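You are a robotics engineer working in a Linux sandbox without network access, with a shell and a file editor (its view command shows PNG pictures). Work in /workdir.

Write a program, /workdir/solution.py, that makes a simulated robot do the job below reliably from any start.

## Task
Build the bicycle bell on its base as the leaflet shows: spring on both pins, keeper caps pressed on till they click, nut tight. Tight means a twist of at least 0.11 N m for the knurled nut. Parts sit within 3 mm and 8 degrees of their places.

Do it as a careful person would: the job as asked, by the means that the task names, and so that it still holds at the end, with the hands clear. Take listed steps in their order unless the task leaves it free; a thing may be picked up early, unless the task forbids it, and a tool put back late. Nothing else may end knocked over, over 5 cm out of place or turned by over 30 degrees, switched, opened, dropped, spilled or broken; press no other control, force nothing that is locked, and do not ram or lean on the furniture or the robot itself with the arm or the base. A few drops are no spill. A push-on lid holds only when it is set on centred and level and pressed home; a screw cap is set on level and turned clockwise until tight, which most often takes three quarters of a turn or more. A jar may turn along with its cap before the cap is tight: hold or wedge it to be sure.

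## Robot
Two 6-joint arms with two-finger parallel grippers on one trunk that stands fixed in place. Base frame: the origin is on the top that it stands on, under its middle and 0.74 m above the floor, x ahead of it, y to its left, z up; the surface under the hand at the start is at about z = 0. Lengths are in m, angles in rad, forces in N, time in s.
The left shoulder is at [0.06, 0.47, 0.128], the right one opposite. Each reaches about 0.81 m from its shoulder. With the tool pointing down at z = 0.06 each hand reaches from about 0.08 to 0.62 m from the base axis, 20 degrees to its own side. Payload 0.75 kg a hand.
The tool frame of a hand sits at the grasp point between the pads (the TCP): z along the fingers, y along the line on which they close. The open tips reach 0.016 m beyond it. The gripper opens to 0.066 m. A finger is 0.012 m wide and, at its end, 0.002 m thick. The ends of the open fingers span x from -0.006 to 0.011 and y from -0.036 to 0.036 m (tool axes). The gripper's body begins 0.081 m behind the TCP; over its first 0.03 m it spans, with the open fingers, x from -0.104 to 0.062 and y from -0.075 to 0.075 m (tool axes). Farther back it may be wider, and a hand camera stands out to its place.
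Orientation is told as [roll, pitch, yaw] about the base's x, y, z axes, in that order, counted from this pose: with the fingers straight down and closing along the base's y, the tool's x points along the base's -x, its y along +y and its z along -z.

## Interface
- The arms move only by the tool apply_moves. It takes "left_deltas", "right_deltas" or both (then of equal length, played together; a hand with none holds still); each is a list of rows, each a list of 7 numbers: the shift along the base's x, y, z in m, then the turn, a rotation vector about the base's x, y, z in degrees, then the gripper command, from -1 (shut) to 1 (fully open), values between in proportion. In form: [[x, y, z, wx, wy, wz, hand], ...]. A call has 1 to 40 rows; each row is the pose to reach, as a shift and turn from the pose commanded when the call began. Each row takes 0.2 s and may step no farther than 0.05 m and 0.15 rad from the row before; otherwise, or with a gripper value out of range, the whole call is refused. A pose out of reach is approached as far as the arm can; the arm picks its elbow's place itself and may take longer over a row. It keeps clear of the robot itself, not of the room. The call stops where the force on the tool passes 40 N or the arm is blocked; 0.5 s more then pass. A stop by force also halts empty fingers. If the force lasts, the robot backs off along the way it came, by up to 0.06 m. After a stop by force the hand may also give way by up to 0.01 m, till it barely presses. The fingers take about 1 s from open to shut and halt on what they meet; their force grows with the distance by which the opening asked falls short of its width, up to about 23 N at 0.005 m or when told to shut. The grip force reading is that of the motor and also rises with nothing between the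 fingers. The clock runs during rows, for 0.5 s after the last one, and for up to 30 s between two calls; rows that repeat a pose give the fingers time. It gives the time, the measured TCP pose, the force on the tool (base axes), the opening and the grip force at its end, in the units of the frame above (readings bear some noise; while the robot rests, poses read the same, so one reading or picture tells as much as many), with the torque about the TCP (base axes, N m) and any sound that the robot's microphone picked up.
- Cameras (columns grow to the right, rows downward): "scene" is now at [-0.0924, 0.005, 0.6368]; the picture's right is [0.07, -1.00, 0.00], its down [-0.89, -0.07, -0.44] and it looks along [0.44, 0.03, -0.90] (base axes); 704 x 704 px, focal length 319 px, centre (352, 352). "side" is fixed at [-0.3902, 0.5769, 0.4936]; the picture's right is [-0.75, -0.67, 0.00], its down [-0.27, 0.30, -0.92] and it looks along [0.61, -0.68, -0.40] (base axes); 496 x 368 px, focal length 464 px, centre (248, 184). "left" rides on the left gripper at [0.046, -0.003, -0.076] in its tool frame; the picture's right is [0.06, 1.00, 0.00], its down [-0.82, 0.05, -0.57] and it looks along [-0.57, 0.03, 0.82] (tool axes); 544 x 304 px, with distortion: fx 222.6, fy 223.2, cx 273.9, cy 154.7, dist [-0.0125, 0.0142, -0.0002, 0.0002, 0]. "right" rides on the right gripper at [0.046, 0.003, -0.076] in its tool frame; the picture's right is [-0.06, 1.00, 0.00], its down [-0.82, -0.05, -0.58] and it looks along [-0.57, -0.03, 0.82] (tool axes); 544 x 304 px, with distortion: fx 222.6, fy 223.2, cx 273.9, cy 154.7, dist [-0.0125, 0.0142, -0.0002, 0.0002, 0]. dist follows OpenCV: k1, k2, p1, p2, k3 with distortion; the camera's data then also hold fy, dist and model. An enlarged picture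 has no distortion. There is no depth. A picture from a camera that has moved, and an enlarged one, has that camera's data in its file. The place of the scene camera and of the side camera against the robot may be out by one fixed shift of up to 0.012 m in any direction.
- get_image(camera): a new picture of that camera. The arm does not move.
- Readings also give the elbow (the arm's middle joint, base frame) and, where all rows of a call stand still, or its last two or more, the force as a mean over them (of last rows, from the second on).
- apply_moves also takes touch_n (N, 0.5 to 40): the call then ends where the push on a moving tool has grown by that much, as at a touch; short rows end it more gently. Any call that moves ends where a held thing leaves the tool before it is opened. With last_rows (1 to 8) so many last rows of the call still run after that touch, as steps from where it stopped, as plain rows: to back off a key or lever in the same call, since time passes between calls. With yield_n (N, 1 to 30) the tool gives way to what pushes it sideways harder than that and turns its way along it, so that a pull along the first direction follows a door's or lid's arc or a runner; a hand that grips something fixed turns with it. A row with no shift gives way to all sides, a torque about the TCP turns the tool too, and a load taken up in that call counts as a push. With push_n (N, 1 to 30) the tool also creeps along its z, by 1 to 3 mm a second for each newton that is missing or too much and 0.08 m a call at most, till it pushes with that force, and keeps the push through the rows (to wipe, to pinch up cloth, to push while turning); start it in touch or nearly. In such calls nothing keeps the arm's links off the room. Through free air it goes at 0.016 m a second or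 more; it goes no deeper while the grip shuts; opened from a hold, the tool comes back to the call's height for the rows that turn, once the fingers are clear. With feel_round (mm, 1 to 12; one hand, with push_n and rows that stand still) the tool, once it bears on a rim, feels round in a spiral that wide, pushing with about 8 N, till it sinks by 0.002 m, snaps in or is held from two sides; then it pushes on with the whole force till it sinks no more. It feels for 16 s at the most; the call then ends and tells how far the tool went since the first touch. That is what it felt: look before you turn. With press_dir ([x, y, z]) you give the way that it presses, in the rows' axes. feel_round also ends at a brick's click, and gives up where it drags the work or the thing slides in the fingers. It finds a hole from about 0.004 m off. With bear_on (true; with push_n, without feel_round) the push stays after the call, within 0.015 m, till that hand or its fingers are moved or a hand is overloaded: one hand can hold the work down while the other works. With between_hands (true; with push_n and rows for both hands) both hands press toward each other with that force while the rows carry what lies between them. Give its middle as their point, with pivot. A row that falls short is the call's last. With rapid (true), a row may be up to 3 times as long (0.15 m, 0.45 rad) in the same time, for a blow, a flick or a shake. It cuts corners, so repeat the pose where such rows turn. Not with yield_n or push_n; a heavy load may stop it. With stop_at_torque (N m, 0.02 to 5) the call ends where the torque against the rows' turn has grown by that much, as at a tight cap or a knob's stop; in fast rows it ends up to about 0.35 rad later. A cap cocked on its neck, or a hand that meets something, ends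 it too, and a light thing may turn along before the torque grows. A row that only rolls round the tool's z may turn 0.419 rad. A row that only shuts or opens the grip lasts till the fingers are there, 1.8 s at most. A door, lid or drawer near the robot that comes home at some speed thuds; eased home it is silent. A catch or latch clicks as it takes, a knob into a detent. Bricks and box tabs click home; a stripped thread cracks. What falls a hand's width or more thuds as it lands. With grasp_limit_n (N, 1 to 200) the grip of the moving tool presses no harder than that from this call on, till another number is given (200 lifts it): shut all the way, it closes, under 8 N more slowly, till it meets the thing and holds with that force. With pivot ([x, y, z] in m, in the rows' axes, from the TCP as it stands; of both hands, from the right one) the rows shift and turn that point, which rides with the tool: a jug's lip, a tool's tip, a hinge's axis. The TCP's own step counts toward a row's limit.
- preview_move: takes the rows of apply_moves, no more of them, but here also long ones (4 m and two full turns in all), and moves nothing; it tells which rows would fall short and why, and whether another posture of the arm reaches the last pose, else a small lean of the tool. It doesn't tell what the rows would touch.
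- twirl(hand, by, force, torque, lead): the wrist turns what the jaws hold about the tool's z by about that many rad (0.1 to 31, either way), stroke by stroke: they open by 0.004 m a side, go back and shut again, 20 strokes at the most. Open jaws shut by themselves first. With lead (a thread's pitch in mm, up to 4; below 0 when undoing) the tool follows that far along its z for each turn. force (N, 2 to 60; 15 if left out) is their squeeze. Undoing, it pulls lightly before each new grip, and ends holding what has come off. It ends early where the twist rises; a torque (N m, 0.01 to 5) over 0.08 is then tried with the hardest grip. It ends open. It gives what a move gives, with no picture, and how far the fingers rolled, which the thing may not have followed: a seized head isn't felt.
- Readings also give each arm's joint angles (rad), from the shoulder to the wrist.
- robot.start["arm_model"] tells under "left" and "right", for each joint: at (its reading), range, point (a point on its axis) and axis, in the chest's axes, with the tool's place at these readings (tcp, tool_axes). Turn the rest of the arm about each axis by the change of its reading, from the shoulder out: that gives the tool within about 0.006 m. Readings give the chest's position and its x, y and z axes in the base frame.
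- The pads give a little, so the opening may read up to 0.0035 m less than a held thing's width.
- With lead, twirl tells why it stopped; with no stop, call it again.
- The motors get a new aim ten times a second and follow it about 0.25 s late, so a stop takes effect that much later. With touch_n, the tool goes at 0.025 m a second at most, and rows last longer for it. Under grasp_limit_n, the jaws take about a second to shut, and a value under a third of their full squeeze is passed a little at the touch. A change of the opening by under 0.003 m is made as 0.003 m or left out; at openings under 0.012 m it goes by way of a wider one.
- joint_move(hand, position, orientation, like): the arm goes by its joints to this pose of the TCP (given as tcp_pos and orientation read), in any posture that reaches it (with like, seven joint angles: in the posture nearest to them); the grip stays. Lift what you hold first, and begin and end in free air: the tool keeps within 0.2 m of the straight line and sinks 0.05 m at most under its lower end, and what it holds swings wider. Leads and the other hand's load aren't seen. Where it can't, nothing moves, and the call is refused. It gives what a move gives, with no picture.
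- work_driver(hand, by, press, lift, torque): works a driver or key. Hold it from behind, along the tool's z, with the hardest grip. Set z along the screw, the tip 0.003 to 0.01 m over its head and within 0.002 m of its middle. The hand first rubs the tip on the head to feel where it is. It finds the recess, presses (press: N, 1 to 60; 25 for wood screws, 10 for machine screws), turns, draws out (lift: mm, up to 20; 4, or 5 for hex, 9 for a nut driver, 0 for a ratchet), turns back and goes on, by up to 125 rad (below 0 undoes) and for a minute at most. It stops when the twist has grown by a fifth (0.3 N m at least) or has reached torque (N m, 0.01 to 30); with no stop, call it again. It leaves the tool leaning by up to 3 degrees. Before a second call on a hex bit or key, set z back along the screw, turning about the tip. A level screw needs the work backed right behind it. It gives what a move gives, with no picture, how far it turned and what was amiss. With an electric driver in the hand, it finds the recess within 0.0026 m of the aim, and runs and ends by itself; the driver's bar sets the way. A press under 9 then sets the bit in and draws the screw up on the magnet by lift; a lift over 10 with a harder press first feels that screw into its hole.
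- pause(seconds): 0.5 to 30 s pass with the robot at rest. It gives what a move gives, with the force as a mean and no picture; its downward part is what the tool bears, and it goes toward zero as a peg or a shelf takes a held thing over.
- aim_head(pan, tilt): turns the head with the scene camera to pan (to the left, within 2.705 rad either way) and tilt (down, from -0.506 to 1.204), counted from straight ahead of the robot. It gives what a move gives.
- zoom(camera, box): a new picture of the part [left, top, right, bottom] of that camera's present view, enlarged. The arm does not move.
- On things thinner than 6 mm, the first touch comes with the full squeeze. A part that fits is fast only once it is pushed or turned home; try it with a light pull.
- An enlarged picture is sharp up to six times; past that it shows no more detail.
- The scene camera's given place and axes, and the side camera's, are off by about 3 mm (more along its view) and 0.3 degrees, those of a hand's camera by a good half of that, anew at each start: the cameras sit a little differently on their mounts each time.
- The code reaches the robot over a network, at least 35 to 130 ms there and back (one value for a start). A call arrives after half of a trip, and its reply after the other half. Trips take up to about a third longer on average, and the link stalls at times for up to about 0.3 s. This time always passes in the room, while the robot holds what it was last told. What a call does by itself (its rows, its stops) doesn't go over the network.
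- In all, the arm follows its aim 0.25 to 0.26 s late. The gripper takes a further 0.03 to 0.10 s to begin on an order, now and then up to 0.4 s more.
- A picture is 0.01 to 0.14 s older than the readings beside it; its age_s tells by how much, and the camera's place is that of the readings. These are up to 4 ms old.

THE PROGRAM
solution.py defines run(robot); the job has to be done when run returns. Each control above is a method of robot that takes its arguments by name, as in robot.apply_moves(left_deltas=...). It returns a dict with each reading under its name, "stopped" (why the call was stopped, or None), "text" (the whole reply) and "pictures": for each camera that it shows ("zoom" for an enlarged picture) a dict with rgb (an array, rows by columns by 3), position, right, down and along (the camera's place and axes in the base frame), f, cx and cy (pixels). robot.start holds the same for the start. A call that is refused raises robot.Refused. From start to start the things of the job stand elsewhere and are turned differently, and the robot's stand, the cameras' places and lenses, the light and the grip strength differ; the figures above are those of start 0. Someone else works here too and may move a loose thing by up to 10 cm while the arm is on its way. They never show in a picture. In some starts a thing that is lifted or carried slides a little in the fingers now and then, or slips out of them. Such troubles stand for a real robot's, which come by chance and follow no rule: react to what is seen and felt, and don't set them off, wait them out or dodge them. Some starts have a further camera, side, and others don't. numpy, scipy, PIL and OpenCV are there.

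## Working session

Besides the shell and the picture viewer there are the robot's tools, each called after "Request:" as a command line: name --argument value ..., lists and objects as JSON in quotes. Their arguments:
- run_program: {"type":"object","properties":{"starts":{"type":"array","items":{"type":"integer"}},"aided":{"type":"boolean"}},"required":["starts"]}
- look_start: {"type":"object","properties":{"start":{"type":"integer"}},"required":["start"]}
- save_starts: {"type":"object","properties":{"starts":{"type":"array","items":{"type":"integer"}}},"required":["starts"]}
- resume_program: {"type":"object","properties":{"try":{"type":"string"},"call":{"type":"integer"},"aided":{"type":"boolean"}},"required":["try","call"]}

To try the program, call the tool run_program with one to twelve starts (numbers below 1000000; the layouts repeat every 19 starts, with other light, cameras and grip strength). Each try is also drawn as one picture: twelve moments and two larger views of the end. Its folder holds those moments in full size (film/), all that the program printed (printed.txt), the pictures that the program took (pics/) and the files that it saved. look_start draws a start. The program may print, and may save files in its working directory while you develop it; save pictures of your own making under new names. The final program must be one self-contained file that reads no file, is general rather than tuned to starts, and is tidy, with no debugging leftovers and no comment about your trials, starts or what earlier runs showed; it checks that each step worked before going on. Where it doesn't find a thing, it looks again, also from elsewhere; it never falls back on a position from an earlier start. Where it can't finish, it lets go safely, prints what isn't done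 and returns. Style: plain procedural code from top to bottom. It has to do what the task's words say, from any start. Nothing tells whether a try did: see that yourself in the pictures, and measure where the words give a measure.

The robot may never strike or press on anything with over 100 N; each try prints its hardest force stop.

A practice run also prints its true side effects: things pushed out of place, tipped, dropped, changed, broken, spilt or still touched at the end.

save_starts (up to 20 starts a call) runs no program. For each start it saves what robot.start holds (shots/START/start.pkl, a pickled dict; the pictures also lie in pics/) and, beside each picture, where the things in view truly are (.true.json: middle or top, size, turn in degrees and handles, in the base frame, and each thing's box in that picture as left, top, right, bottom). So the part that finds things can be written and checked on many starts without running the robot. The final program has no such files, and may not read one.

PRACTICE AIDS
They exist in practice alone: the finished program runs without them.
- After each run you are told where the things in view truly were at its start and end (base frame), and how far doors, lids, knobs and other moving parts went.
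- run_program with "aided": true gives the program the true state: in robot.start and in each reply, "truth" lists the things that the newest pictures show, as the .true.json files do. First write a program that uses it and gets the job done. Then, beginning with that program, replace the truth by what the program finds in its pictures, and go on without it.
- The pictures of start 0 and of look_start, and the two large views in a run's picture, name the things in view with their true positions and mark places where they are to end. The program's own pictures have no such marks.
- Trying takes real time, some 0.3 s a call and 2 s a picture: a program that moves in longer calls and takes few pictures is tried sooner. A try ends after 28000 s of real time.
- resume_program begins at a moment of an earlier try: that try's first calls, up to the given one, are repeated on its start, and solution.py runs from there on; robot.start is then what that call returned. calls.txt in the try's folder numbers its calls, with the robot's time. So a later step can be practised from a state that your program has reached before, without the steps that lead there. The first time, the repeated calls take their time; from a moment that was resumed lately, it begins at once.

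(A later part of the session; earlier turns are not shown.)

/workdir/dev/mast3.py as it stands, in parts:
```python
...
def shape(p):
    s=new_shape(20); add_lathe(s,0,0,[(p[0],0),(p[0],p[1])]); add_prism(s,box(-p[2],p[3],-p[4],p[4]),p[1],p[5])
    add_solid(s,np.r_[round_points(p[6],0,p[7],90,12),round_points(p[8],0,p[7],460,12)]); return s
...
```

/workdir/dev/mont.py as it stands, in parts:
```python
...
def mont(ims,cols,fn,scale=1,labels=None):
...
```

```bash
cd /workdir; cat src/40_arm.py src/50_clear.py; ls runs/030_start25/pics | tail -130 | head -60 | tr '\n' ' '; ls runs/030_start25/pics | wc -l
```

```text
# ---------------------------------------------------------------- moving the arms
# Friction and gravity keep the tool some millimetres off its command. The offset is steady while
# the tool goes down, so exact places are reached from above, and each hand learns its offset on the way.

JOINTS = [0, 1, 3, 4, 5, 6]
DOWN = np.diag([-1.0, 1.0, -1.0])
UP = np.array([0.0, 0.0, 1.0])
FULL_OPENING = 0.066
JOINT_PLAY = np.array([0.0, 0.015, 0.009, 0.0, 0.004, 0.0])
JOINT_STIFFNESS = np.array([43.0, 265.0, 227.0, 10.4, 37.0, 10.4])  # N m per rad


def new_hand(robot, name):
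    model = robot.start["arm_model"][name]
    at, points = np.array(model["at"])[JOINTS], np.array(model["point"])[JOINTS]
    upper = points[2] - points[1]
    side = 1 if name == "left" else -1
    hand = dict(
        robot=robot, name=name, side=side, grip=1.0, held=None, parked=False,
        shoulder=points[1] + robot.start["chest position"], sense=np.sign(model["axis"][0][2]),
        links=(norm(upper), norm(points[4] - points[2]), norm(model["tcp"] - points[4])),
        bend=math.atan2(np.cross(model["axis"][1], UP) @ upper, upper[2]) - at[1],
        limits=np.array(model["range"])[JOINTS],
        lead=np.zeros(6), play=np.zeros(3), waist_play=0.0025, clicked=False, match=0.0,
        lean=np.eye(3), offset=np.zeros(3), at_bell=(np.eye(3), np.zeros(3)), tips=np.array([0, 0, 0.016]))
    take_readings(hand, robot.start)
    hand["command"] = hand["read"].copy()
    return hand


def arm_pose(hand, angles):
    """The tool's pose, the elbow and the wrist at these joint angles."""
    upper, fore, tool = hand["links"]
    waist = turn([0, 0, hand["sense"] * angles[0]])
    elbow = hand["shoulder"] + upper * (waist @ turn([0, angles[1] + hand["bend"], 0]))[:, 2]
    axes = waist @ turn([0, angles[1] + angles[2], 0])
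    wrist = elbow + fore * axes[:, 2]
    axes = axes @ turn([0, 0, hand["sense"] * angles[3]]) @ turn([0, angles[4], 0]) @ turn([0, 0, hand["sense"] * angles[5]])
    return pose(wrist + tool * axes[:, 2], axes), elbow, wrist


def arm_angles(hand, frame, wrist=0):
    """Joint angles for a tool pose; out of reach, the arm is stretched toward it.

    The wrist bends to the side that the sign of wrist gives, or else to that which asks less roll of the forearm."""
    upper, fore, tool = hand["links"]
    x, y, z = frame[:3, 3] - tool * frame[:3, 2] - hand["shoulder"]
    fold = math.acos(min(1.0, (x * x + y * y + z * z - upper ** 2 - fore ** 2) / (2 * upper * fore)))
    lift = math.atan2(math.hypot(x, y), z) - math.atan2(fore * math.sin(fold), upper + fore * math.cos(fold))
    waist = math.atan2(y, x)
    rest = (turn([0, 0, waist]) @ turn([0, lift + fold, 0])).T @ frame[:3, :3]
    side = math.copysign(1, wrist or rest[0, 2])
    return np.array([hand["sense"] * waist, lift - hand["bend"], fold + hand["bend"],
                     hand["sense"] * math.atan2(side * rest[1, 2], side * rest[0, 2]),
                     side * math.acos(np.clip(rest[2, 2], -1, 1)),
                     hand["sense"] * math.atan2(side * rest[2, 1], -side * rest[2, 0])])


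def angles_now(hand, frame):
    """Joint angles for a tool pose near the present one."""
    return arm_angles(hand, frame, hand["reply"][hand["name"] + "_joint angles"][5])


def strain(hand, angles):
    """How awkward a posture is: 0 when easy, infinite where the arm cannot work."""
    spare = np.minimum(angles - hand["limits"][:, 0], hand["limits"][:, 1] - angles).min()
    if spare < 0.05 or angles[2] < 0.6 or abs(angles[4]) < 0.3:
        return math.inf
    return (4 * max(0, 1.05 - angles[2]) + 4 * max(0, 0.25 - spare) + 2 * max(0, 0.8 - abs(angles[4]))
            + 0.3 * abs(angles[3]) + 2 * (angles[4] < 0) + 3 * (abs(angles[4]) < 0.4))


def take_readings(hand, reply):
    name = hand["name"]
    hand["read"] = pose(reply[name + "_tcp_pos"],
                        Rotation.from_euler("xyz", reply[name + "_orientation"]).as_matrix() @ DOWN)
    hand["opening"] = reply[name + "_gripper_width"]
    hand["reply"] = reply
    hand["clicked"] |= any("heard" in line and ("snap" in line or "click" in line) for line in reply["text"].splitlines())
    trace_reply(reply)


def facing(hand, frame):
    """The turn of the waist toward a frame."""
    return turn(UP * math.atan2(*(frame[:3, 3] - hand["shoulder"])[1::-1]))


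def true_tool(hand):
    """The tool's pose, corrected by what the hand's camera has shown."""
    waist = facing(hand, hand["read"])
    return pose(hand["read"][:3, 3] + hand["offset"], waist @ hand["lean"] @ waist.T @ hand["read"][:3, :3])


def correct(hand, seen, true):
    """Mends the hand's pose so that what its camera has shown at one frame lies at the true one."""
    tool, waist = true @ inverse(seen) @ true_tool(hand), facing(hand, hand["read"])
    hand["offset"] = tool[:3, 3] - hand["read"][:3, 3]
    hand["lean"] = waist.T @ tool[:3, :3] @ hand["read"][:3, :3].T @ waist


def trust_bell(hand):
    """Takes up again the corrections that the hand's camera last found at the bell."""
    hand["lean"], hand["offset"] = hand["at_bell"]


def grip_frame(hand):
    """The tool's axes, with the origin midway between the fingertips."""
    return true_tool(hand) @ pose(hand["tips"])


def as_read(hand, frame):
    """The tool pose that the readings show when the fingertips are at this frame."""
    tool = shifted(frame @ pose(-hand["tips"]), -hand["offset"])
    waist = facing(hand, tool)
    return pose(tool[:3, 3], waist @ hand["lean"].T @ waist.T @ tool[:3, :3])


def play(hand, steps, **options):
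    """Plays rows that are given as steps from the commanded pose. Tells whether they were in reach."""
    rows = np.c_[steps[:, :3], np.degrees(steps[:, 3:]), np.full(len(steps), hand["grip"])]
    reply = hand["robot"].apply_moves(**{hand["name"] + "_deltas": rows.tolist()}, **options)
    hand["command"], hand["parked"] = nudged(hand["command"], steps[-1]), False
    take_readings(hand, reply)
    if reply["stopped"]:
        hand["lead"] = np.zeros(6)
    elif "out of reach" not in reply["text"]:
        return True
    hand["command"], hand["play"] = nudged(hand["read"], hand["lead"]), np.zeros(3)
    require(not reply["stopped"] or "torque grew" in reply["stopped"], reply["stopped"])
    return False


def send(hand, commands, **options):
    """Plays commanded tool poses, with as many rows between them as the step limits need."""
    poses, last = [], hand["command"]
    for command in commands:
        step = gap(last, command)
        count = max(1, math.ceil(norm(step[:3]) / 0.045), math.ceil(norm(step[3:]) / 0.14))
        poses += [nudged(last, step * (index + 1) / count) for index in range(count)]
        last = command
    while poses:
        steps = np.array([gap(hand["command"], item) for item in poses[:40]])
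        count = len(steps) if np.linalg.norm(steps[:, 3:], axis=1).max() < 2.8 else 19
        if not play(hand, steps[:count], **options):
            return False
        poses = poses[count:]
    return True


def roll(hand, angle, **options):
    """Rolls the wrist alone, clockwise as seen from the arm. Tells whether it went all the way."""
    angles = np.linspace(0, angle, math.ceil(abs(angle) / 0.39) + 1)[1:, None] if angle else np.zeros((1, 1))
    return play(hand, angles * np.r_[0, 0, 0, hand["command"][:3, 2]], **options)


def by_joints(hand, command, angles):
    """In free air, goes to a tool pose in the posture nearest to the angles. The command is then known exactly."""
    orientation = Rotation.from_matrix(command[:3, :3] @ DOWN).as_euler("xyz")
    take_readings(hand, hand["robot"].joint_move(hand=hand["name"], position=command[:3, 3].tolist(),
                                                 orientation=orientation.tolist(), like=np.insert(angles, 2, 0).tolist()))
    hand["command"], hand["parked"] = command, False


def set_opening(hand, opening, **options):
    hand["grip"] = float(np.clip(2 * opening / FULL_OPENING - 1, -1, 1))
    send(hand, [hand["command"]], **options)


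def sink(hand, frame, point=np.zeros(3), back=UP, last=2.0 * MM, guided=False, waits=0):
    """Brings the fingertips to a frame from the direction back, in shrinking steps, steering by the readings.

    Near the end it waits up to so many steps to get in line; where a pin guides the hand, it does not steer.
    Gives how far short a point of the grip frame ends."""
    goal = carry(frame, point)
    radius = (goal - hand["shoulder"]) * [1, 1, 0]
    across = unit(np.cross(UP, radius))
    # A stretched arm sinks by more than it is told for as long as its shoulder sticks.
    swing = arm_angles(hand, shifted(hand["read"], MM * UP))[1] - arm_angles(hand, hand["read"])[1]
    excess = float(np.clip(1 + norm(radius) * swing / MM, 1, 3))
    level, step, behind, aside = None, 0.0, 0.0, 0.0
    for _ in range(30):
        here = grip_frame(hand)
        miss, askew = goal - carry(here, point), gap(here, frame)[3:]
        height = -miss @ back
        miss = miss + height * back
        stuck = level is not None and step > 0 and level - height < 0.25 * step
        behind = 0.0 if level is None else max(0.0, behind + 0.8 * step - (level - height))
        if height < 0.4 * last:
            break
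        if behind > (7 * MM if guided else 0.018) and stuck:
            send(hand, [shifted(hand["command"], behind * back)])
            return height
        step = (height if height < 1.4 * last else max(last, min(0.35 * height, 6 * MM if guided else 1))) / excess
        if waits and height < 4.5 * MM and norm(miss) > 0.7 * MM:
            step, waits, stuck = 0.0, waits - 1, False
        if 0.5 * MM < abs(aside) < 2 * MM and not guided:
            left_over = miss @ across / aside
            hand["waist_play"] *= 0.85 if left_over < -0.6 else 1.08 if left_over > 0.8 and hand["waist_play"] < 0.003 else 1
        aside = miss @ across
        gain = 0.0 if guided else 1.0 if level is None and height > 0.016 else 0.7 if height > 8 * MM else 0.5
        askew = askew * gain * (height > 8 * MM and norm(askew) > 0.006)
        play = across * hand["waist_play"] * norm(radius) * np.clip(aside / (0.8 * MM), -1, 1) * (not guided)
        # While the elbow sticks, steering along the arm would only pile up.
        steer = gain * (0.3 * miss + 0.7 * aside * across if stuck else miss)
        shift = steer - step * back + play - hand["play"] - np.cross(askew, here[:3, :3] @ (hand["tips"] + point))
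        hand["play"], level = play, height
        if not send(hand, [nudged(hand["command"], np.r_[shift, askew])] * (2 if norm(shift) > 4 * MM else 1)):
            break
        hand["lead"] = np.clip(gap(hand["read"], shifted(hand["command"], -play)), -0.06, 0.06)
        trace('   sink %.1f' % (step * 1e3), np.array([unit(radius), across, UP]) @ (goal - carry(grip_frame(hand), point)) * 1e3, np.degrees(gap(grip_frame(hand), frame)[3:]))
    return (carry(grip_frame(hand), point) - goal) @ back


def rise(hand, distance, way=UP, share=1.0):
    """Draws the hand straight back. The joints' play is taken up first, or the tool would swing aside."""
    start, angles = grip_frame(hand), angles_now(hand, hand["read"])
    senses = np.clip((angles_now(hand, shifted(hand["read"], MM * way)) - angles) / (0.3 * MM), -1, 1)
    play = gap(hand["read"], arm_pose(hand, angles + 2 * JOINT_PLAY * senses)[0])
    step = share * play + np.r_[2 * MM * way, 0, 0, 0]
    for _ in range(14):
        send(hand, [nudged(hand["command"], step)] * 2)
        moved = grip_frame(hand)[:3, 3] - start[:3, 3]
        done = moved @ way
        trace('   rise', moved * 1e3, np.degrees(gap(start, grip_frame(hand))[3:]), hand['reply'][hand['name'] + '_ft_force'])
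        if done > distance - 2 * MM:
            break
        step = np.r_[min(distance - done, max(3 * MM, 0.8 * done)) * way - 0.7 * (moved - done * way), 0, 0, 0]
    hand["lead"], hand["play"] = np.clip(gap(hand["read"], hand["command"]), -0.06, 0.06), np.zeros(3)
    return done > 0.6 * distance


def vertical_force(hand):
    return hand["reply"][hand["name"] + "_ft_force"][2]


def press(hand, force):
    """Presses down ever harder, till there is a click or the force is reached, and eases off again.

    Each joint is told to turn by as much as it yields under the load, so that the push stays upright."""
    start, place, angles = hand["command"], grip_frame(hand)[:3, 3], arm_angles(hand, hand["read"])
    heights = [carry(arm_pose(hand, angles + step)[0], hand["tips"])[2] for step in 1e-3 * np.eye(7, 6)]
    yields = (heights[6] - np.array(heights[:6])) / 1e-3 / JOINT_STIFFNESS
    aside = np.zeros(3)
    for load in np.arange(3, 50, 2.5):
        aside += 0.5 * (place - grip_frame(hand)[:3, 3]) * [1, 1, 0]
        command = shifted(arm_pose(hand, arm_angles(hand, start) + load * yields)[0], aside)
        if hand["clicked"] or vertical_force(hand) > force or norm(aside) > 0.02 or not send(hand, [command] * 2):
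            break
        trace('   press', load, gap(start, hand['command'])[:3] * 1e3, (grip_frame(hand)[:3, 3] - place) * 1e3, hand['reply'][hand['name'] + '_ft_force'])
    send(hand, [nudged(hand["command"], gap(hand["command"], start) * share) for share in (0.3, 0.6, 1, 1)])

# ---------------------------------------------------------------- keeping clear

# Boxes in the grip frame around the rail, the hand's camera, the motor with its bracket, and the wrist.
BODY = np.array([[[-26, -77, -114], [23, 77, -86]], [[-43, -14, -114], [61, 14, -86]],
                 [[-116, -27, -154], [30, 27, -106]], [[-42, -38, -230], [36, 38, -114]]]) * MM
BODY_CORNERS = np.array([corner for low, high in BODY for corner in itertools.product(*zip(low, high))])
ARM_RADIUS = 0.05
MAST_FOOT = 0.053


def robot_shape(hands):
    """The mast and the arms' feet."""
    shape = new_shape(20)
    add_lathe(shape, 0, 0, [(MAST_FOOT / MM, 0), (MAST_FOOT / MM, 40)])
    add_prism(shape, box(-27, 29, -26, 26), 40, 85)
    add_solid(shape, np.r_[round_points(2, 0, 15, 85, 12), round_points(-118, 0, 15, 460, 12)])
    for hand in hands:
        x, y = hand["shoulder"][:2] / MM
        add_lathe(shape, x, y, [(112, 0), (112, 20), (75, 20), (75, 160)])
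        add_prism(shape, box(x - 220, x, y - 75, y + 75), 0, 80)
    return finish(shape)


def obstacles(placed):
    """Joins shapes, given with their frames, to one set of surface points and one of solids."""
    points, planes = [], []
    for shape, frame in placed:
        for solid in shape["solids"]:
            points.append(carry(frame, solid["skin"]))
            normals = solid["planes"][:, :3] @ frame[:3, :3].T
            planes.append(np.c_[normals, solid["planes"][:, 3] - normals @ frame[:3, 3]])
    starts = np.cumsum([0] + [len(item) for item in planes[:-1]])
    return dict(points=np.concatenate(points), planes=np.concatenate(planes), starts=starts)


def room_for(blocks, points):
    """For each point, its distance from the nearest solid or from the table, rather too small than too large."""
    beyond = points @ blocks["planes"][:, :3].T + blocks["planes"][:, 3]
    return np.minimum(np.maximum.reduceat(beyond, blocks["starts"], axis=1).min(1), points[:, 2])


def clearance(blocks, frame, opening):
    """The room around the fingers, and the room around the rest of the hand, at a grip frame."""
    local = carry(inverse(frame), blocks["points"])
    local = np.r_[local[np.linalg.norm(local + 0.1 * UP, axis=1) < 0.2], [[0, 0, 1]]]
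    x, y, back = local[:, 0], np.abs(local[:, 1]) - opening / 2, -local[:, 2]
    near, far, outer = (np.interp(back, [-0.01, 0.04, 0.056], np.array(sizes) * MM)
                        for sizes in ([2.8, 13.3, 24], [1.2, 19.7, 31], [-2.4, 18.6, 27]))
    finger = np.maximum.reduce([-back, back - 0.09, 0.1 * back - y, 0.92 * (y - outer), 0.98 * (x - near), 0.94 * (-x - far)])
    body = np.linalg.norm(np.maximum(BODY[:, :1] - local, local - BODY[:, 1:]).clip(0), axis=2)
    tips = np.r_[finger_corners(opening, -1, 0), finger_corners(opening, 1, 0)] * MM
    room = room_for(blocks, carry(frame, np.r_[tips, BODY_CORNERS]))
    return min(finger.min(), room[:8].min()), min(body.min(), room[8:].min())


def arm_clearance(blocks, hand, angles):
    _, elbow, wrist = arm_pose(hand, angles)
    return room_for(blocks, np.linspace(wrist, elbow, 6)).min() - ARM_RADIUS


def within_limits(hand, angles):
    return np.clip(angles, hand["limits"][:, 0] + 0.07, hand["limits"][:, 1] - 0.07)


def raised(hand, angles, height):
    """The posture with the tool lifted to a height, drawn in as far as the reach asks."""
    frame = arm_pose(hand, angles)[0]
    frame[2, 3] = max(frame[2, 3], height)
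    while arm_angles(hand, frame)[2] < 0.6:
        frame[:2, 3] -= 0.01 * unit(frame[:2, 3] - hand["shoulder"][:2])
    return within_limits(hand, arm_angles(hand, frame))


def along_route(stops, step, eased=False):
    """Postures along straight lines between the stops, at most step (rad) apart."""
    marks = np.r_[0, np.cumsum(np.abs(np.diff(stops, axis=0)).max(1) + 1e-6)]
    shares = np.linspace(0, 1, int((1.5 if eased else 1) * marks[-1] / step) + 3)
    if eased:
        shares = shares * shares * (3 - 2 * shares)
    return np.array([np.interp(shares * marks[-1], marks, column) for column in np.transpose(stops)]).T


def travel_room(blocks, hand, angles):
    frame = arm_pose(hand, angles)[0] @ pose(hand["tips"])
    room = min(*clearance(blocks, frame, hand["opening"]), arm_clearance(blocks, hand, angles))
    if hand["held"]:
        load = np.concatenate([solid["corners"][::3] for solid in hand["held"]["shape"]["solids"]])
        room = min(room, room_for(blocks, carry(frame @ hand["hold"], load)).min())
    return room


def travel(blocks, hand, frame):
    """Takes the fingertips to a frame in free air, by the lowest route that keeps clear."""
    start, goal = angles_now(hand, hand["read"]), within_limits(hand, arm_angles(hand, as_read(hand, frame)))
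    ends = np.array([travel_room(blocks, hand, start), travel_room(blocks, hand, goal)])
    levels = [arm_pose(hand, angles)[0][2, 3] for angles in (start, goal)]
    best = -math.inf, None
    for first, second in ((0, 0.02), (0.04, 0.04), (0.04, 0.1), (0.1, 0.04), (0.1, 0.1), (0.17, 0.1), (0.1, 0.17), (0.2, 0.2)):
        stops = [start, raised(hand, start, levels[0] + first), raised(hand, goal, levels[1] + second), goal]
        postures = along_route(stops, 0.05)
        apart = np.abs(postures[:, None] - [start, goal]).max(2)
        wanted = np.minimum((ends + 0.05 * apart).min(1) - 3 * MM, 0.04)
        score = min(travel_room(blocks, hand, angles) - room for angles, room in zip(postures, wanted))
        best = max(best, (score, stops), key=lambda item: item[0])
        if score >= 0:
            break
    trace('  travel', hand['name'], first, second, best[0] * 1e3, ends * 1e3)
    commands, reach = [], norm(hand["read"][:2, 3] - hand["shoulder"][:2])
    postures = along_route(best[1], 0.12, eased=True)
    for share, angles in zip(np.linspace(0, 1, len(postures)), postures):
        tool = arm_pose(hand, angles)[0]
        sag = 0.085 * (norm(tool[:2, 3] - hand["shoulder"][:2]) - reach)
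        lead = hand["lead"] * (1 - share * np.array([1, 1, 0, 1, 1, 1])) + [0, 0, sag, 0, 0, 0]
        commands.append(nudged(tool, lead))
    hand["lead"], hand["play"] = lead, np.zeros(3)
    # Where the wrist is nearly straight, a tool pose does not tell which way it is to bend on.
    straight = np.minimum(np.abs(postures[:-1, 4]), np.abs(postures[1:, 4])) < 0.2
    for near, group in itertools.groupby(zip(straight, commands[1:], postures[1:]), key=lambda item: item[0]):
        if near:
            for _, command, angles in group:
                by_joints(hand, pose(command[:3, 3], arm_pose(hand, angles)[0][:3, :3]), angles)
        else:
            rows = [command for _, command, _ in group]
            send(hand, rows + rows[-1:])


def park(blocks, hand):
    if not hand["parked"]:
        travel(blocks, hand, pose([*hand["shoulder"][:2] + [0.2, 0], 0.23], DOWN))
        hand["parked"] = True
834_zoom.json 834_zoom.png 842_scene.json 842_scene.png 843_zoom.json 843_zoom.png 844_zoom.json 844_zoom.png 845_zoom.json 845_zoom.png 846_zoom.json 846_zoom.png 847_zoom.json 847_zoom.png 848_zoom.json 848_zoom.png 849_zoom.json 849_zoom.png 850_zoom.json 850_zoom.png 853_zoom.json 853_zoom.png 856_zoom.json 856_zoom.png 860_zoom.json 860_zoom.png 861_zoom.json 861_zoom.png 862_zoom.json 862_zoom.png 866_zoom.json 866_zoom.png 870_zoom.json 870_zoom.png 873_zoom.json 873_zoom.png 876_zoom.json 876_zoom.png 877_zoom.json 877_zoom.png 882_zoom.json 882_zoom.png 886_zoom.json 886_zoom.png 891_zoom.json 891_zoom.png 895_zoom.json 895_zoom.png 899_zoom.json 899_zoom.png 903_zoom.json 903_zoom.png 912_scene.json 912_scene.png 913_zoom.json 913_zoom.png 914_zoom.json 914_zoom.png 915_zoom.json 915_zoom.png 824
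```

View /workdir/runs/030_start25/film.png

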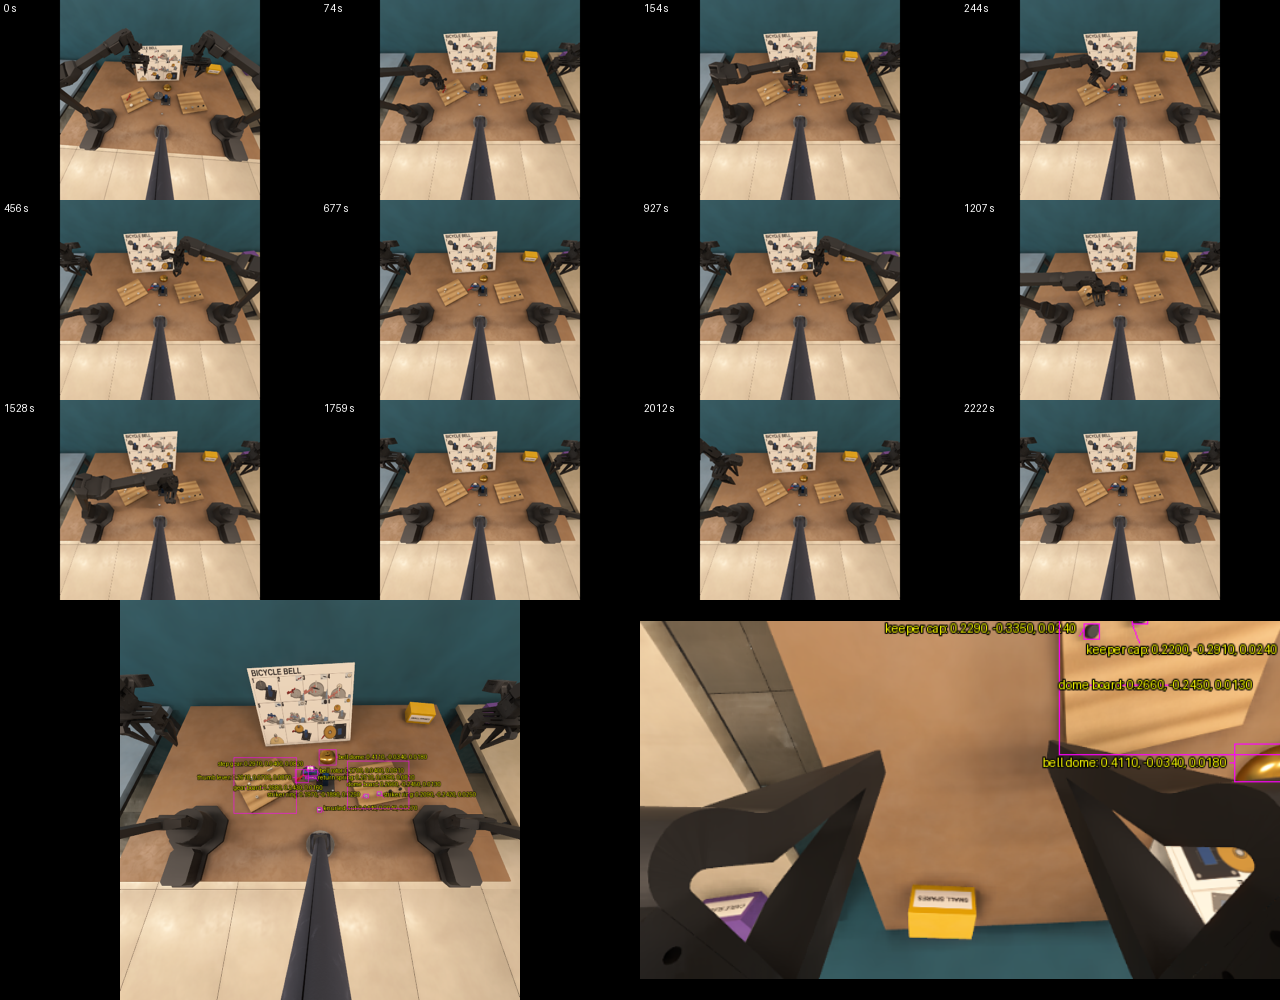

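```bash
cd /workdir; cat dev/mont.py; cat dev/vm.py; cat dev/rv.py; cat dev/plan.py; grep -n "right" runs/030_start25/calls.txt | head -5;  awk 'NR>290 && NR<400' runs/030_start25/calls.txt | cut -c1-150
```

```text
import numpy as np, cv2
def mont(ims,cols,fn,scale=1,labels=None):
    ims=[cv2.resize(i,None,fx=scale,fy=scale,interpolation=cv2.INTER_CUBIC if scale>1 else cv2.INTER_AREA) if scale!=1 else i.copy() for i in ims]
    h=max(i.shape[0] for i in ims);w=max(i.shape[1] for i in ims);rows=-(-len(ims)//cols)
    W=np.zeros((rows*h,cols*w,3),np.uint8)
    for k,i in enumerate(ims):
        i=np.ascontiguousarray(i)
        if labels: cv2.putText(i,str(labels[k]),(3,14),0,.45,(0,255,0),1,cv2.LINE_AA)
        W[k//cols*h:k//cols*h+i.shape[0],k%cols*w:k%cols*w+i.shape[1]]=i
    cv2.imwrite(fn,W[...,::-1])
import sys,glob,cv2
sys.path.insert(0,'/workdir/dev')
from mont import mont
d=glob.glob('/workdir/runs/%s*'%sys.argv[1])[0]; ids=eval(sys.argv[2]); ims=[];L=[]
cols=int(sys.argv[3]) if len(sys.argv)>3 else 3; H=int(sys.argv[4]) if len(sys.argv)>4 else 420
for i in ids:
    f=glob.glob(d+'/v/%03d_*.jpg'%i)
    if not f: continue
    im=cv2.imread(f[0])[...,::-1]; k=min(H/im.shape[0],1.3*H/im.shape[1]); ims.append(cv2.resize(im,None,fx=k,fy=k,interpolation=cv2.INTER_AREA)); L.append(f[0].split('/')[-1][:-4]+' %dx%d'%im.shape[1::-1])
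mont(ims,cols,'/tmp/m.png',labels=L)
exec(open('/workdir/dev/base.py').read())
PARTS={p['kind']:p for p in parts_in_order()}
SH={len(s['points']):s for s in [p['shape'] for p in PARTS.values()]+[stand_shape(),dish_shape(),post_shape()]}
def loadv(run,i,opening=None):
    d=pickle.load(open(glob.glob('/workdir/runs/%s/v/%03d.pkl'%(run,i))[0],'rb')); v=d['view']; F=v['frame']
    view=prepared(dict(v,rgb=cv2.imdecode(d['rgb'],1),position=F[:3,3],right=F[:3,0],down=F[:3,1],along=F[:3,2]))
    covers=[(SH[n],f,s) for n,f,s in d['covers'][1:] if n in SH]
    if opening is not None and d['covers']: covers=[(fingers_shape(opening),)+tuple(d['covers'][0][1:])]+covers
    return view,d['frames'],covers
exec(open('/workdir/dev/base.py').read())
from fake import Fake
def offline(n):
    r=Fake(n); H={k:new_hand(r,k) for k in('left','right')}; D=pickle.load(open(f'/workdir/dev/w{n}.pkl','rb')); st=pickle.load(open(f'/workdir/shots/{n}/start.pkl','rb'))
    w=dict(robot=r,hands=H,lenses={k:lens_of(st['pictures'][k],new_hand(type('R',(),dict(start=st)),k)['read']) for k in H},fixed=[(robot_shape(H.values()),np.eye(4))],parts=parts_in_order(),stand=stand_shape(),post=post_shape(),bell=D['S'])
    w['fixed']+=[(w['stand'],D['S']),(gear_board_shape(),D['B'][0]),(dome_board_shape(),D['B'][1])]+([(leaflet_shape(),D['L'])] if D['L'] is not None else [])
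    T={t['name'].split()[-1]:t for t in r.truth}
    for p,F in zip(w['parts'],D['P']):
        t=T.get(p['kind'])
        if F is None or (p['kind']=='nut' and t['tilt']==0): F=pose([*(t['centre'][:2]+D['B'][0][:2,3]-[u for u in r.truth if u['name']=='gear board'][0]['centre'][:2]),t['foot_top_z'][0]])@spun(z=t['yaw'])
        if not p['rest']: F[2,3]+=t['centre'][2]-carry(F,p['middle'])[2]
        p['frame']=F
    return w
def desc(p,pl):
    G=pl['grip']; return '%s%s%.0f%s'%(p['kind'][:2],pl['hand']['name'][0].upper(),np.degrees(math.atan2(G[2,0],-G[2,2])),('r%.0f'%np.degrees(math.asin(G[2,1])) if abs(G[2,1])>.01 else '')+('s' if pl['back'][2]<.999 else ''))
if __name__=='__main__':
  for n in eval(sys.argv[1]):
    w=offline(n); t0=time.time(); s='%d:'%n
    for p in w['parts']:
        on=len(sys.argv)<3 or p['kind'] in sys.argv[2]
        for k in range(4 if on else 0):
            c,pl=plan_direct(w,p)
            if pl: s+=' %s(%.1f)'%(desc(p,pl),c); break
            c,pl=plan_relay(w,p)
            if not pl: s+=' %s-FAIL'%p['kind']; break
            B=obstacles(standing(w,p)); F0=F=plan_place(B,free_spots(w,B,p),pl['hand'],p,pl['grip'])[1]
            s+=' [%s(%.1f)>%s]'%(desc(p,pl),c,np.round(F[:3,3]*100).astype(int))
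            z=F[:3,2]; z2=UP if z[2]>.7 else unit(z*[1,1,0]); F=pose(F[:3,3],turn(unit(np.cross(z,z2))*math.acos(min(1,z@z2)))@F[:3,:3]); F[2,3]+=carry(F0,p['corners'])[:,2].min()-carry(F,p['corners'])[:,2].min(); p['frame']=F; p['rest']=None
        p['frame']=seat_of(w,p); p['built']=True
        if on and p['kind']=='cap':
            pl=plan_press(w,p); s+=' P%s'%(pl[0]['name'][0]+'%.0f'%(180-lean_of(pl[1])) if pl else '-FAIL')
        if on and p['name'] in('lever','second cap'):
            pl=plan_turning(w,p['host'] or p); s+=' T%s'%(desc(p,pl)[2:] if pl else '-FAIL')
        if on and p['kind']=='nut':
            h,f=plan_screwing(w,p); s+=' S%s%.1f'%(h['name'][0],reach_cost(h,shifted(f,-HOVER*UP),HOVER))
    print(s,'%.0fs'%(time.time()-t0),flush=True)
291 283.6 s apply_moves
292 284.4 s apply_moves
293 285.2 s apply_moves
294 286.0 s apply_moves
295 286.8 s apply_moves
296 286.9 s zoom
297 287.0 s zoom
298 288.3 s apply_moves
299 289.3 s apply_moves
300 290.1 s apply_moves
301 290.9 s apply_moves
302 291.7 s apply_moves
303 292.5 s apply_moves
304 293.3 s apply_moves
305 294.1 s apply_moves
306 294.9 s apply_moves
307 295.9 s apply_moves
308 296.9 s apply_moves
309 297.9 s apply_moves
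310 298.9 s apply_moves
311 299.7 s apply_moves
312 300.5 s apply_moves
313 301.3 s apply_moves
314 302.1 s apply_moves
315 303.1 s apply_moves
316 304.1 s apply_moves
317 305.1 s apply_moves
318 306.1 s apply_moves
319 307.1 s apply_moves
320 308.1 s apply_moves
321 309.1 s apply_moves
322 310.1 s apply_moves
323 311.1 s apply_moves
324 311.2 s zoom
325 311.7 s zoom
326 312.3 s zoom
327 315.2 s apply_moves
328 320.6 s apply_moves
329 324.5 s apply_moves
330 324.6 s zoom
331 325.7 s apply_moves
332 326.7 s apply_moves
333 327.7 s apply_moves
334 328.7 s apply_moves
335 329.7 s apply_moves
336 329.8 s zoom
337 330.9 s apply_moves
338 331.9 s apply_moves
339 332.9 s apply_moves
340 333.9 s apply_moves
341 334.9 s apply_moves
342 335.9 s apply_moves
343 337.6 s apply_moves
344 340.4 s apply_moves
345 340.5 s zoom
346 341.3 s zoom
347 344.1 s apply_moves
348 345.9 s apply_moves
349 346.0 s zoom
350 347.1 s apply_moves
351 348.1 s apply_moves
352 349.1 s apply_moves
353 350.1 s apply_moves
354 351.1 s apply_moves
355 351.9 s apply_moves
356 352.0 s zoom
357 353.2 s apply_moves
358 354.2 s apply_moves
359 355.2 s apply_moves
360 356.2 s apply_moves
361 357.2 s apply_moves
362 358.2 s apply_moves
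363 362.2 s apply_moves
364 363.3 s aim_head
365 363.4 s get_image
366 363.5 s zoom
367 363.9 s zoom
368 364.3 s zoom
369 364.7 s zoom
370 364.9 s zoom
371 365.2 s zoom
372 365.4 s zoom
373 365.5 s zoom
374 367.3 s apply_moves
375 372.1 s apply_moves
376 372.2 s zoom
377 373.8 s apply_moves
378 378.6 s apply_moves
379 378.7 s zoom
380 379.5 s zoom
381 381.0 s apply_moves
382 388.2 s apply_moves
383 393.4 s apply_moves
384 393.5 s zoom
385 394.3 s zoom
386 394.7 s zoom
387 395.8 s apply_moves
388 401.1 s apply_moves
389 408.3 s apply_moves
390 408.4 s zoom
391 409.9 s apply_moves
392 418.7 s apply_moves
393 419.7 s apply_moves
394 419.8 s zoom
395 421.2 s apply_moves
396 426.1 s apply_moves
397 426.2 s zoom
398 427.7 s apply_moves
399 430.3 s apply_moves
```

```bash
cd /workdir; cat src/30_fit.py; sed -n '/^def parts_in_order/,$p' src/20_shapes.py
```

```text
# ---------------------------------------------------------------- fitting shapes to pictures

def prepared(picture):
    """Adds the camera's pose and the colour gradients to a picture."""
    axes = np.array([picture["right"], picture["down"], picture["along"]]).T
    view = dict(picture, frame=pose(picture["position"], Rotation.from_matrix(axes).as_matrix()))
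    smooth = cv2.GaussianBlur(picture["rgb"].astype(np.float32), (0, 0), 0.9)
    gain = 1.0 / (cv2.blur(smooth.mean(2), (9, 9)) + 60.0)[..., None]
    view["smooth"] = smooth
    view["gx"] = cv2.Sobel(smooth, cv2.CV_32F, 1, 0, scale=0.125) * gain
    view["gy"] = cv2.Sobel(smooth, cv2.CV_32F, 0, 1, scale=0.125) * gain
    view["grain"] = max(0.003, float(np.median(np.sqrt((view["gx"][::3, ::3] ** 2).sum(2)))))
    return view


def project(view, points):
    local = carry(inverse(view["frame"]), points)
    return local[..., :2] / local[..., 2:].clip(1e-3) * view["f"] + [view["cx"], view["cy"]] - 0.5


def sight(view, pixels):
    """Directions of the lines of sight through pixels."""
    flat = (np.asarray(pixels, float) + 0.5 - [view["cx"], view["cy"]]) / view["f"]
    return unit(np.concatenate([flat, np.ones_like(flat[..., :1])], -1) @ view["frame"][:3, :3].T)


def at_height(view, pixels, height):
    rays, eye = sight(view, pixels), view["frame"][:3, 3]
    return eye + rays * (height - eye[2]) / rays[..., 2:]


def seen_edges(shape, frame, view, covers=(), border=2):
    """The shape's edge points that show in a view: their numbers, places, pixels and normals.

    A shape may consist of pieces, each of which may hide those after it."""
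    if "pieces" in shape:
        placed = [(piece, frame @ place, MM) for piece, place in shape["pieces"]]
        found = [seen_edges(piece, place, view, [*covers, *placed[:index]], border)
                 for index, (piece, place, _) in enumerate(placed)]
        return tuple(np.concatenate(items) for items in zip(*found))
    eye = view["frame"][:3, 3]
    points, tangents = outlines(shape, carry(inverse(frame), eye))
    points, tangents = carry(frame, points), tangents @ frame[:3, :3].T
    pixels = project(view, points)
    ways = project(view, points + 0.1 * MM * tangents) - pixels
    height, width = view["rgb"].shape[:2]
    lengths = np.linalg.norm(ways, axis=1) * np.linalg.norm(points - eye, axis=1) / (0.1 * MM * view["f"])
    keep = np.flatnonzero((pixels > border).all(1) & (pixels < [width - 1 - border, height - 1 - border]).all(1)
                          & (lengths > 0.3))
    keep = keep[~hidden(shape, frame, eye, points[keep])]
    for cover, place, slack in covers:
        keep = keep[~hidden(cover, place, eye, points[keep], slack)]
    return keep, points[keep], pixels[keep], unit(ways[keep]) @ [[0, 1], [-1, 0]]


def edge_peaks(view, pixels, normals, reach):
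    """Offsets and strengths (0 to 1) of the picture's edges along each normal."""
    steps = np.arange(-reach - 1, reach + 2, dtype=np.float32)
    ways = normals @ [[0, -1], [1, 0]]
    spots = (pixels[:, None] + steps[None, :, None] * normals[:, None]).astype(np.float32)
    gx = gy = 0
    for slide in (-1.5, 0.0, 1.5):
        grid = spots + (slide * ways[:, None]).astype(np.float32)
        gx = gx + cv2.remap(view["gx"], grid, None, cv2.INTER_LINEAR) / 3
        gy = gy + cv2.remap(view["gy"], grid, None, cv2.INTER_LINEAR) / 3
    across = np.linalg.norm(gx * normals[:, None, :1] + gy * normals[:, None, 1:], axis=2)
    along = np.linalg.norm(gx * ways[:, None, :1] + gy * ways[:, None, 1:], axis=2)
    before, here, after = across[:, :-2], across[:, 1:-1], across[:, 2:]
    offsets = steps[1:-1] + 0.5 * (before - after) / np.minimum(before - 2 * here + after, -1e-9)
    excess = (here - 2.0 * along[:, 1:-1] - view["grain"]).clip(0)
    peaks = (here > before) & (here >= after)
    return np.where(peaks, offsets, 0), peaks * excess / (excess + 0.012)


def edge_slopes(view, origin, points, normals):
    """How each edge moves along its normal, in pixels, when the shape is nudged."""
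    local = carry(inverse(view["frame"]), points)
    slopes = np.c_[normals, -(normals * local[:, :2]).sum(1) / local[:, 2]] * view["f"] / local[:, 2:]
    slopes = slopes @ view["frame"][:3, :3].T
    return np.c_[slopes, np.cross(points - origin, slopes)]


def spread(across, up, tilt, yaw):
    """Covariance of a pose from spreads in mm and degrees."""
    return np.diag(np.r_[np.array([across, across, up]) * MM, np.radians([tilt, tilt, yaw])] ** 2)


def refine(shape, frame, views, prior, covariance, covers=(), widths=(4.0, 2.0, 1.0, 0.7)):
    """Pulls the shape's edges onto the pictures' edges. Gives the frame, the match and its covariance."""
    stiffness = np.linalg.inv(covariance)
    match, hessian = 0.0, stiffness
    for width in widths:
        found = []
        for view in views:
            _, points, pixels, normals = seen_edges(shape, frame, view, covers)
            if len(points):
                found.append((edge_slopes(view, frame[:3, 3], points, normals),
                              *edge_peaks(view, pixels, normals, int(2.5 * width + 1.5))))
        if sum(len(item[0]) for item in found) < 12:
            return frame, 0.0, covariance
        slopes, offsets, strengths = (np.concatenate(items) for items in zip(*found))
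        step, off_prior = np.zeros(6), gap(prior, frame)
        for _ in range(5):
            misses = offsets - (slopes @ step)[:, None]
            pulls = strengths * np.exp(-0.5 * (misses / width) ** 2)
            totals = pulls.sum(1)
            aims = (pulls * offsets).sum(1) / (totals + 1e-9)
            weights = totals / (totals + 0.3) * min(0.5, 100 / len(slopes)) / width ** 2
            hessian = slopes.T @ (weights[:, None] * slopes) + stiffness
            step = np.linalg.solve(hessian, slopes.T @ (weights * aims) - stiffness @ off_prior)
        match = float(pulls.max(1).mean())
        frame = nudged(frame, step)
    return frame, match, np.linalg.inv(hessian)


def edge_maps(view):
    """For each of twelve directions, how strong an edge lies near each pixel."""
    if "maps" not in view:
        gx, gy = view["gx"], view["gy"]
        xx, xy, yy = (gx * gx).sum(2), (gx * gy).sum(2), (gy * gy).sum(2)
        view["maps"] = []
        for angle in np.arange(12) * np.pi / 12:
            c, s = math.cos(angle), math.sin(angle)
            across = (c * c * xx + 2 * c * s * xy + s * s * yy).clip(0)
            excess = (np.sqrt(across) - 1.5 * np.sqrt((xx + yy - across).clip(0)) - 1.5 * view["grain"]).clip(0)
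            near = cv2.GaussianBlur(cv2.dilate(excess / (excess + 0.015), np.ones((3, 3), np.uint8)), (0, 0), 1.0)
            view["maps"].append(near - 0.6 * cv2.blur(near, (21, 21)))
    return view["maps"]


def slide(shape, frame, view, reach, covers=(), count=1):
    """Slides the shape's edges over the picture, up to reach pixels. Gives the best scores and pixel shifts."""
    _, _, pixels, normals = seen_edges(shape, frame, view, covers, border=-reach // 2)
    if len(pixels) < 12:
        return []
    chosen = np.linspace(0, len(pixels) - 1, min(len(pixels), 300)).astype(int)
    bins = np.round(np.arctan2(normals[chosen, 1], normals[chosen, 0]) * 12 / np.pi).astype(int) % 12
    maps, (height, width) = edge_maps(view), view["rgb"].shape[:2]
    scores = np.zeros((2 * reach + 1, 2 * reach + 1), np.float32)
    for (u, v), index in zip(np.round(pixels[chosen]).astype(int) - reach, bins):
        left, top = max(u, 0), max(v, 0)
        right, bottom = min(u + 2 * reach + 1, width), min(v + 2 * reach + 1, height)
        if right > left and bottom > top:
            scores[top - v:bottom - v, left - u:right - u] += maps[index][top:bottom, left:right]
    best = []
    for _ in range(count):
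        _, score, _, spot = cv2.minMaxLoc(scores)
        best.append((score / len(chosen), np.array(spot) - reach))
        cv2.circle(scores, spot, 6, -1e3, -1)
    return best


def moved_in_view(frame, view, shift, covariance):
    """The likeliest shift of the frame that moves its image by so many pixels."""
    origin = frame[:3, 3]
    start, eye = project(view, origin), view["frame"][:3, 3]
    ray = sight(view, start + shift)
    stiffness = np.linalg.inv(covariance[:3, :3])
    return shifted(frame, eye + ray * (ray @ stiffness @ (origin - eye)) / (ray @ stiffness @ ray) - origin)


def fits_near(shape, guesses, views, covariance, reach, covers=(), tries=6):
    """The likeliest fits near the guessed frames, searched within reach (m) in the first view.

    The first guess is also tried where it stands."""
    view, starts = views[0], []
    for guess in guesses:
        pixels = int(np.clip(reach * view["f"] / norm(guess[:3, 3] - view["frame"][:3, 3]), 3, 200))
        for score, shift in slide(shape, guess, view, pixels, covers, 2):
            starts.append((score, moved_in_view(guess, view, shift, covariance)))
    starts.sort(key=lambda item: -item[0])
    starts = [start for score, start in starts[:tries] if score >= 0.6 * starts[0][0]] + guesses[:1]
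    return [refine(shape, start, views, start, covariance, covers) for start in starts]


def locate(*arguments):
    """The best of those fits: its frame, its match and its covariance."""
    return max(fits_near(*arguments), key=lambda item: item[1])

def parts_in_order():
    """The parts in the order of the leaflet."""
    lever = new_part("lever", lever_shape(), "red", 12, 6.3, 3.4, 9.2, 360, seat=(*LEVER_PIN, 0), rest=(0, -40, 45, 23),
                     slack=4 * MM)
    spring = new_part("spring", spring_shape(), "grey", 39.5, 0, -3.6, 5.4, 180, host=lever, rest=(0, 50, 45, 25),
                      drop=3.3 * MM, squeeze=7, shallows=(0, 1.2, 2.2))
    gear = new_part("gear", gear_shape(), "grey", 25.5, 6.3, 3.6, 9.2, 360 / 22, seat=(*GEAR_PIN, 0), rest=(0, -55, -50, 23),
                    slack=4 * MM)
    rotor = new_part("rotor", rotor_shape(), "blue", 14, 21, 15.5, 52, 180, seat=(0, 0, 0), slack=0.012)
    rings = [new_part("ring", ring_shape(), "grey", 18, 1.5, -1.5, 9.5, name=name + " ring", host=rotor, shallows=(0, 2.2),
                      seat=(x, 0, 13.5), rest=(1, peg, -55, 23)) for name, x, peg in (("first", -21, -70), ("second", 21, -15))]
    caps = [new_part("cap", cap_shape(), "grey", 12, 4.5, 2.0, 5.5, name=name + " cap", host=rotor,
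                     seat=(x, 0, 17.5), rest=(1, peg, -55, 20)) for name, x, peg in (("first", -21, 35), ("second", 21, 80))]
    dome = new_part("dome", dome_shape(), "gold", 24, 30.5, 27, 17, seat=(0, 0, 10), slack=6 * MM)
    nut = new_part("nut", nut_shape(), "grey", 16, 5, 1.5, 7, host=dome, seat=(0, 0, 35), drop=4.8 * MM)
    return [lever, spring, gear, rotor, *rings, *caps, dome, nut]
```

```bash
cd /workdir; cat > dev/pm2.py <<'E'
import sys,glob,cv2
sys.path.insert(0,'/workdir/dev')
from mont import mont
d=glob.glob('/workdir/runs/%s*'%sys.argv[1])[0]; ids=eval(sys.argv[2]); ims=[];L=[]
cols=int(sys.argv[3]) if len(sys.argv)>3 else 3; H=int(sys.argv[4]) if len(sys.argv)>4 else 420
for i in ids:
    f=glob.glob(d+'/pics/%03d_*.png'%i)
    if not f: continue
    im=cv2.imread(f[0])[...,::-1]; k=min(H/im.shape[0],1.3*H/im.shape[1]); ims.append(cv2.resize(im,None,fx=k,fy=k,interpolation=cv2.INTER_AREA)); L.append(f[0].split('/')[-1][:-4]+' %dx%d'%im.shape[1::-1])
mont(ims,cols,'/tmp/m.png',labels=L)
E
python dev/pm2.py 030_start25 "[330,336,345,346,349,356,370,371,372,373,376,379,380,384,385,386]" 4 300
```

```text
(no output)
```

View /tmp/m.png

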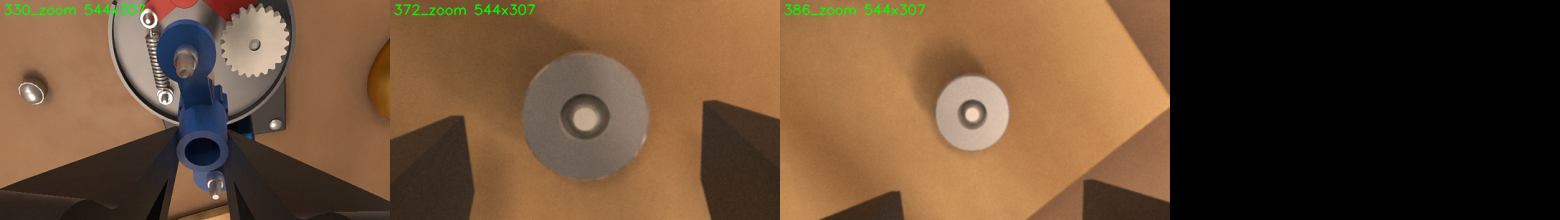

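```bash
cd /workdir; ls runs/030_start25/pics | grep png | sort -n | awk -F_ '$1>340 && $1<470' | tr '\n' ' '; python dev/pm2.py 030_start25 "range(355,440)" 5 230
```

```text
359_zoom.png 360_zoom.png 361_zoom.png 366_zoom.png 372_zoom.png 382_zoom.png 383_zoom.png 386_zoom.png 393_zoom.png 403_scene.png 404_zoom.png 405_zoom.png 406_zoom.png 407_zoom.png 408_zoom.png 409_zoom.png 410_zoom.png 411_zoom.png 414_zoom.png 417_zoom.png 418_zoom.png 423_zoom.png 424_zoom.png 425_zoom.png 429_zoom.png 434_zoom.png 437_zoom.png 440_zoom.png 441_zoom.png 446_zoom.png 451_zoom.png 452_zoom.png 453_zoom.png 454_zoom.png 459_zoom.png 464_zoom.png 468_zoom.png 
```

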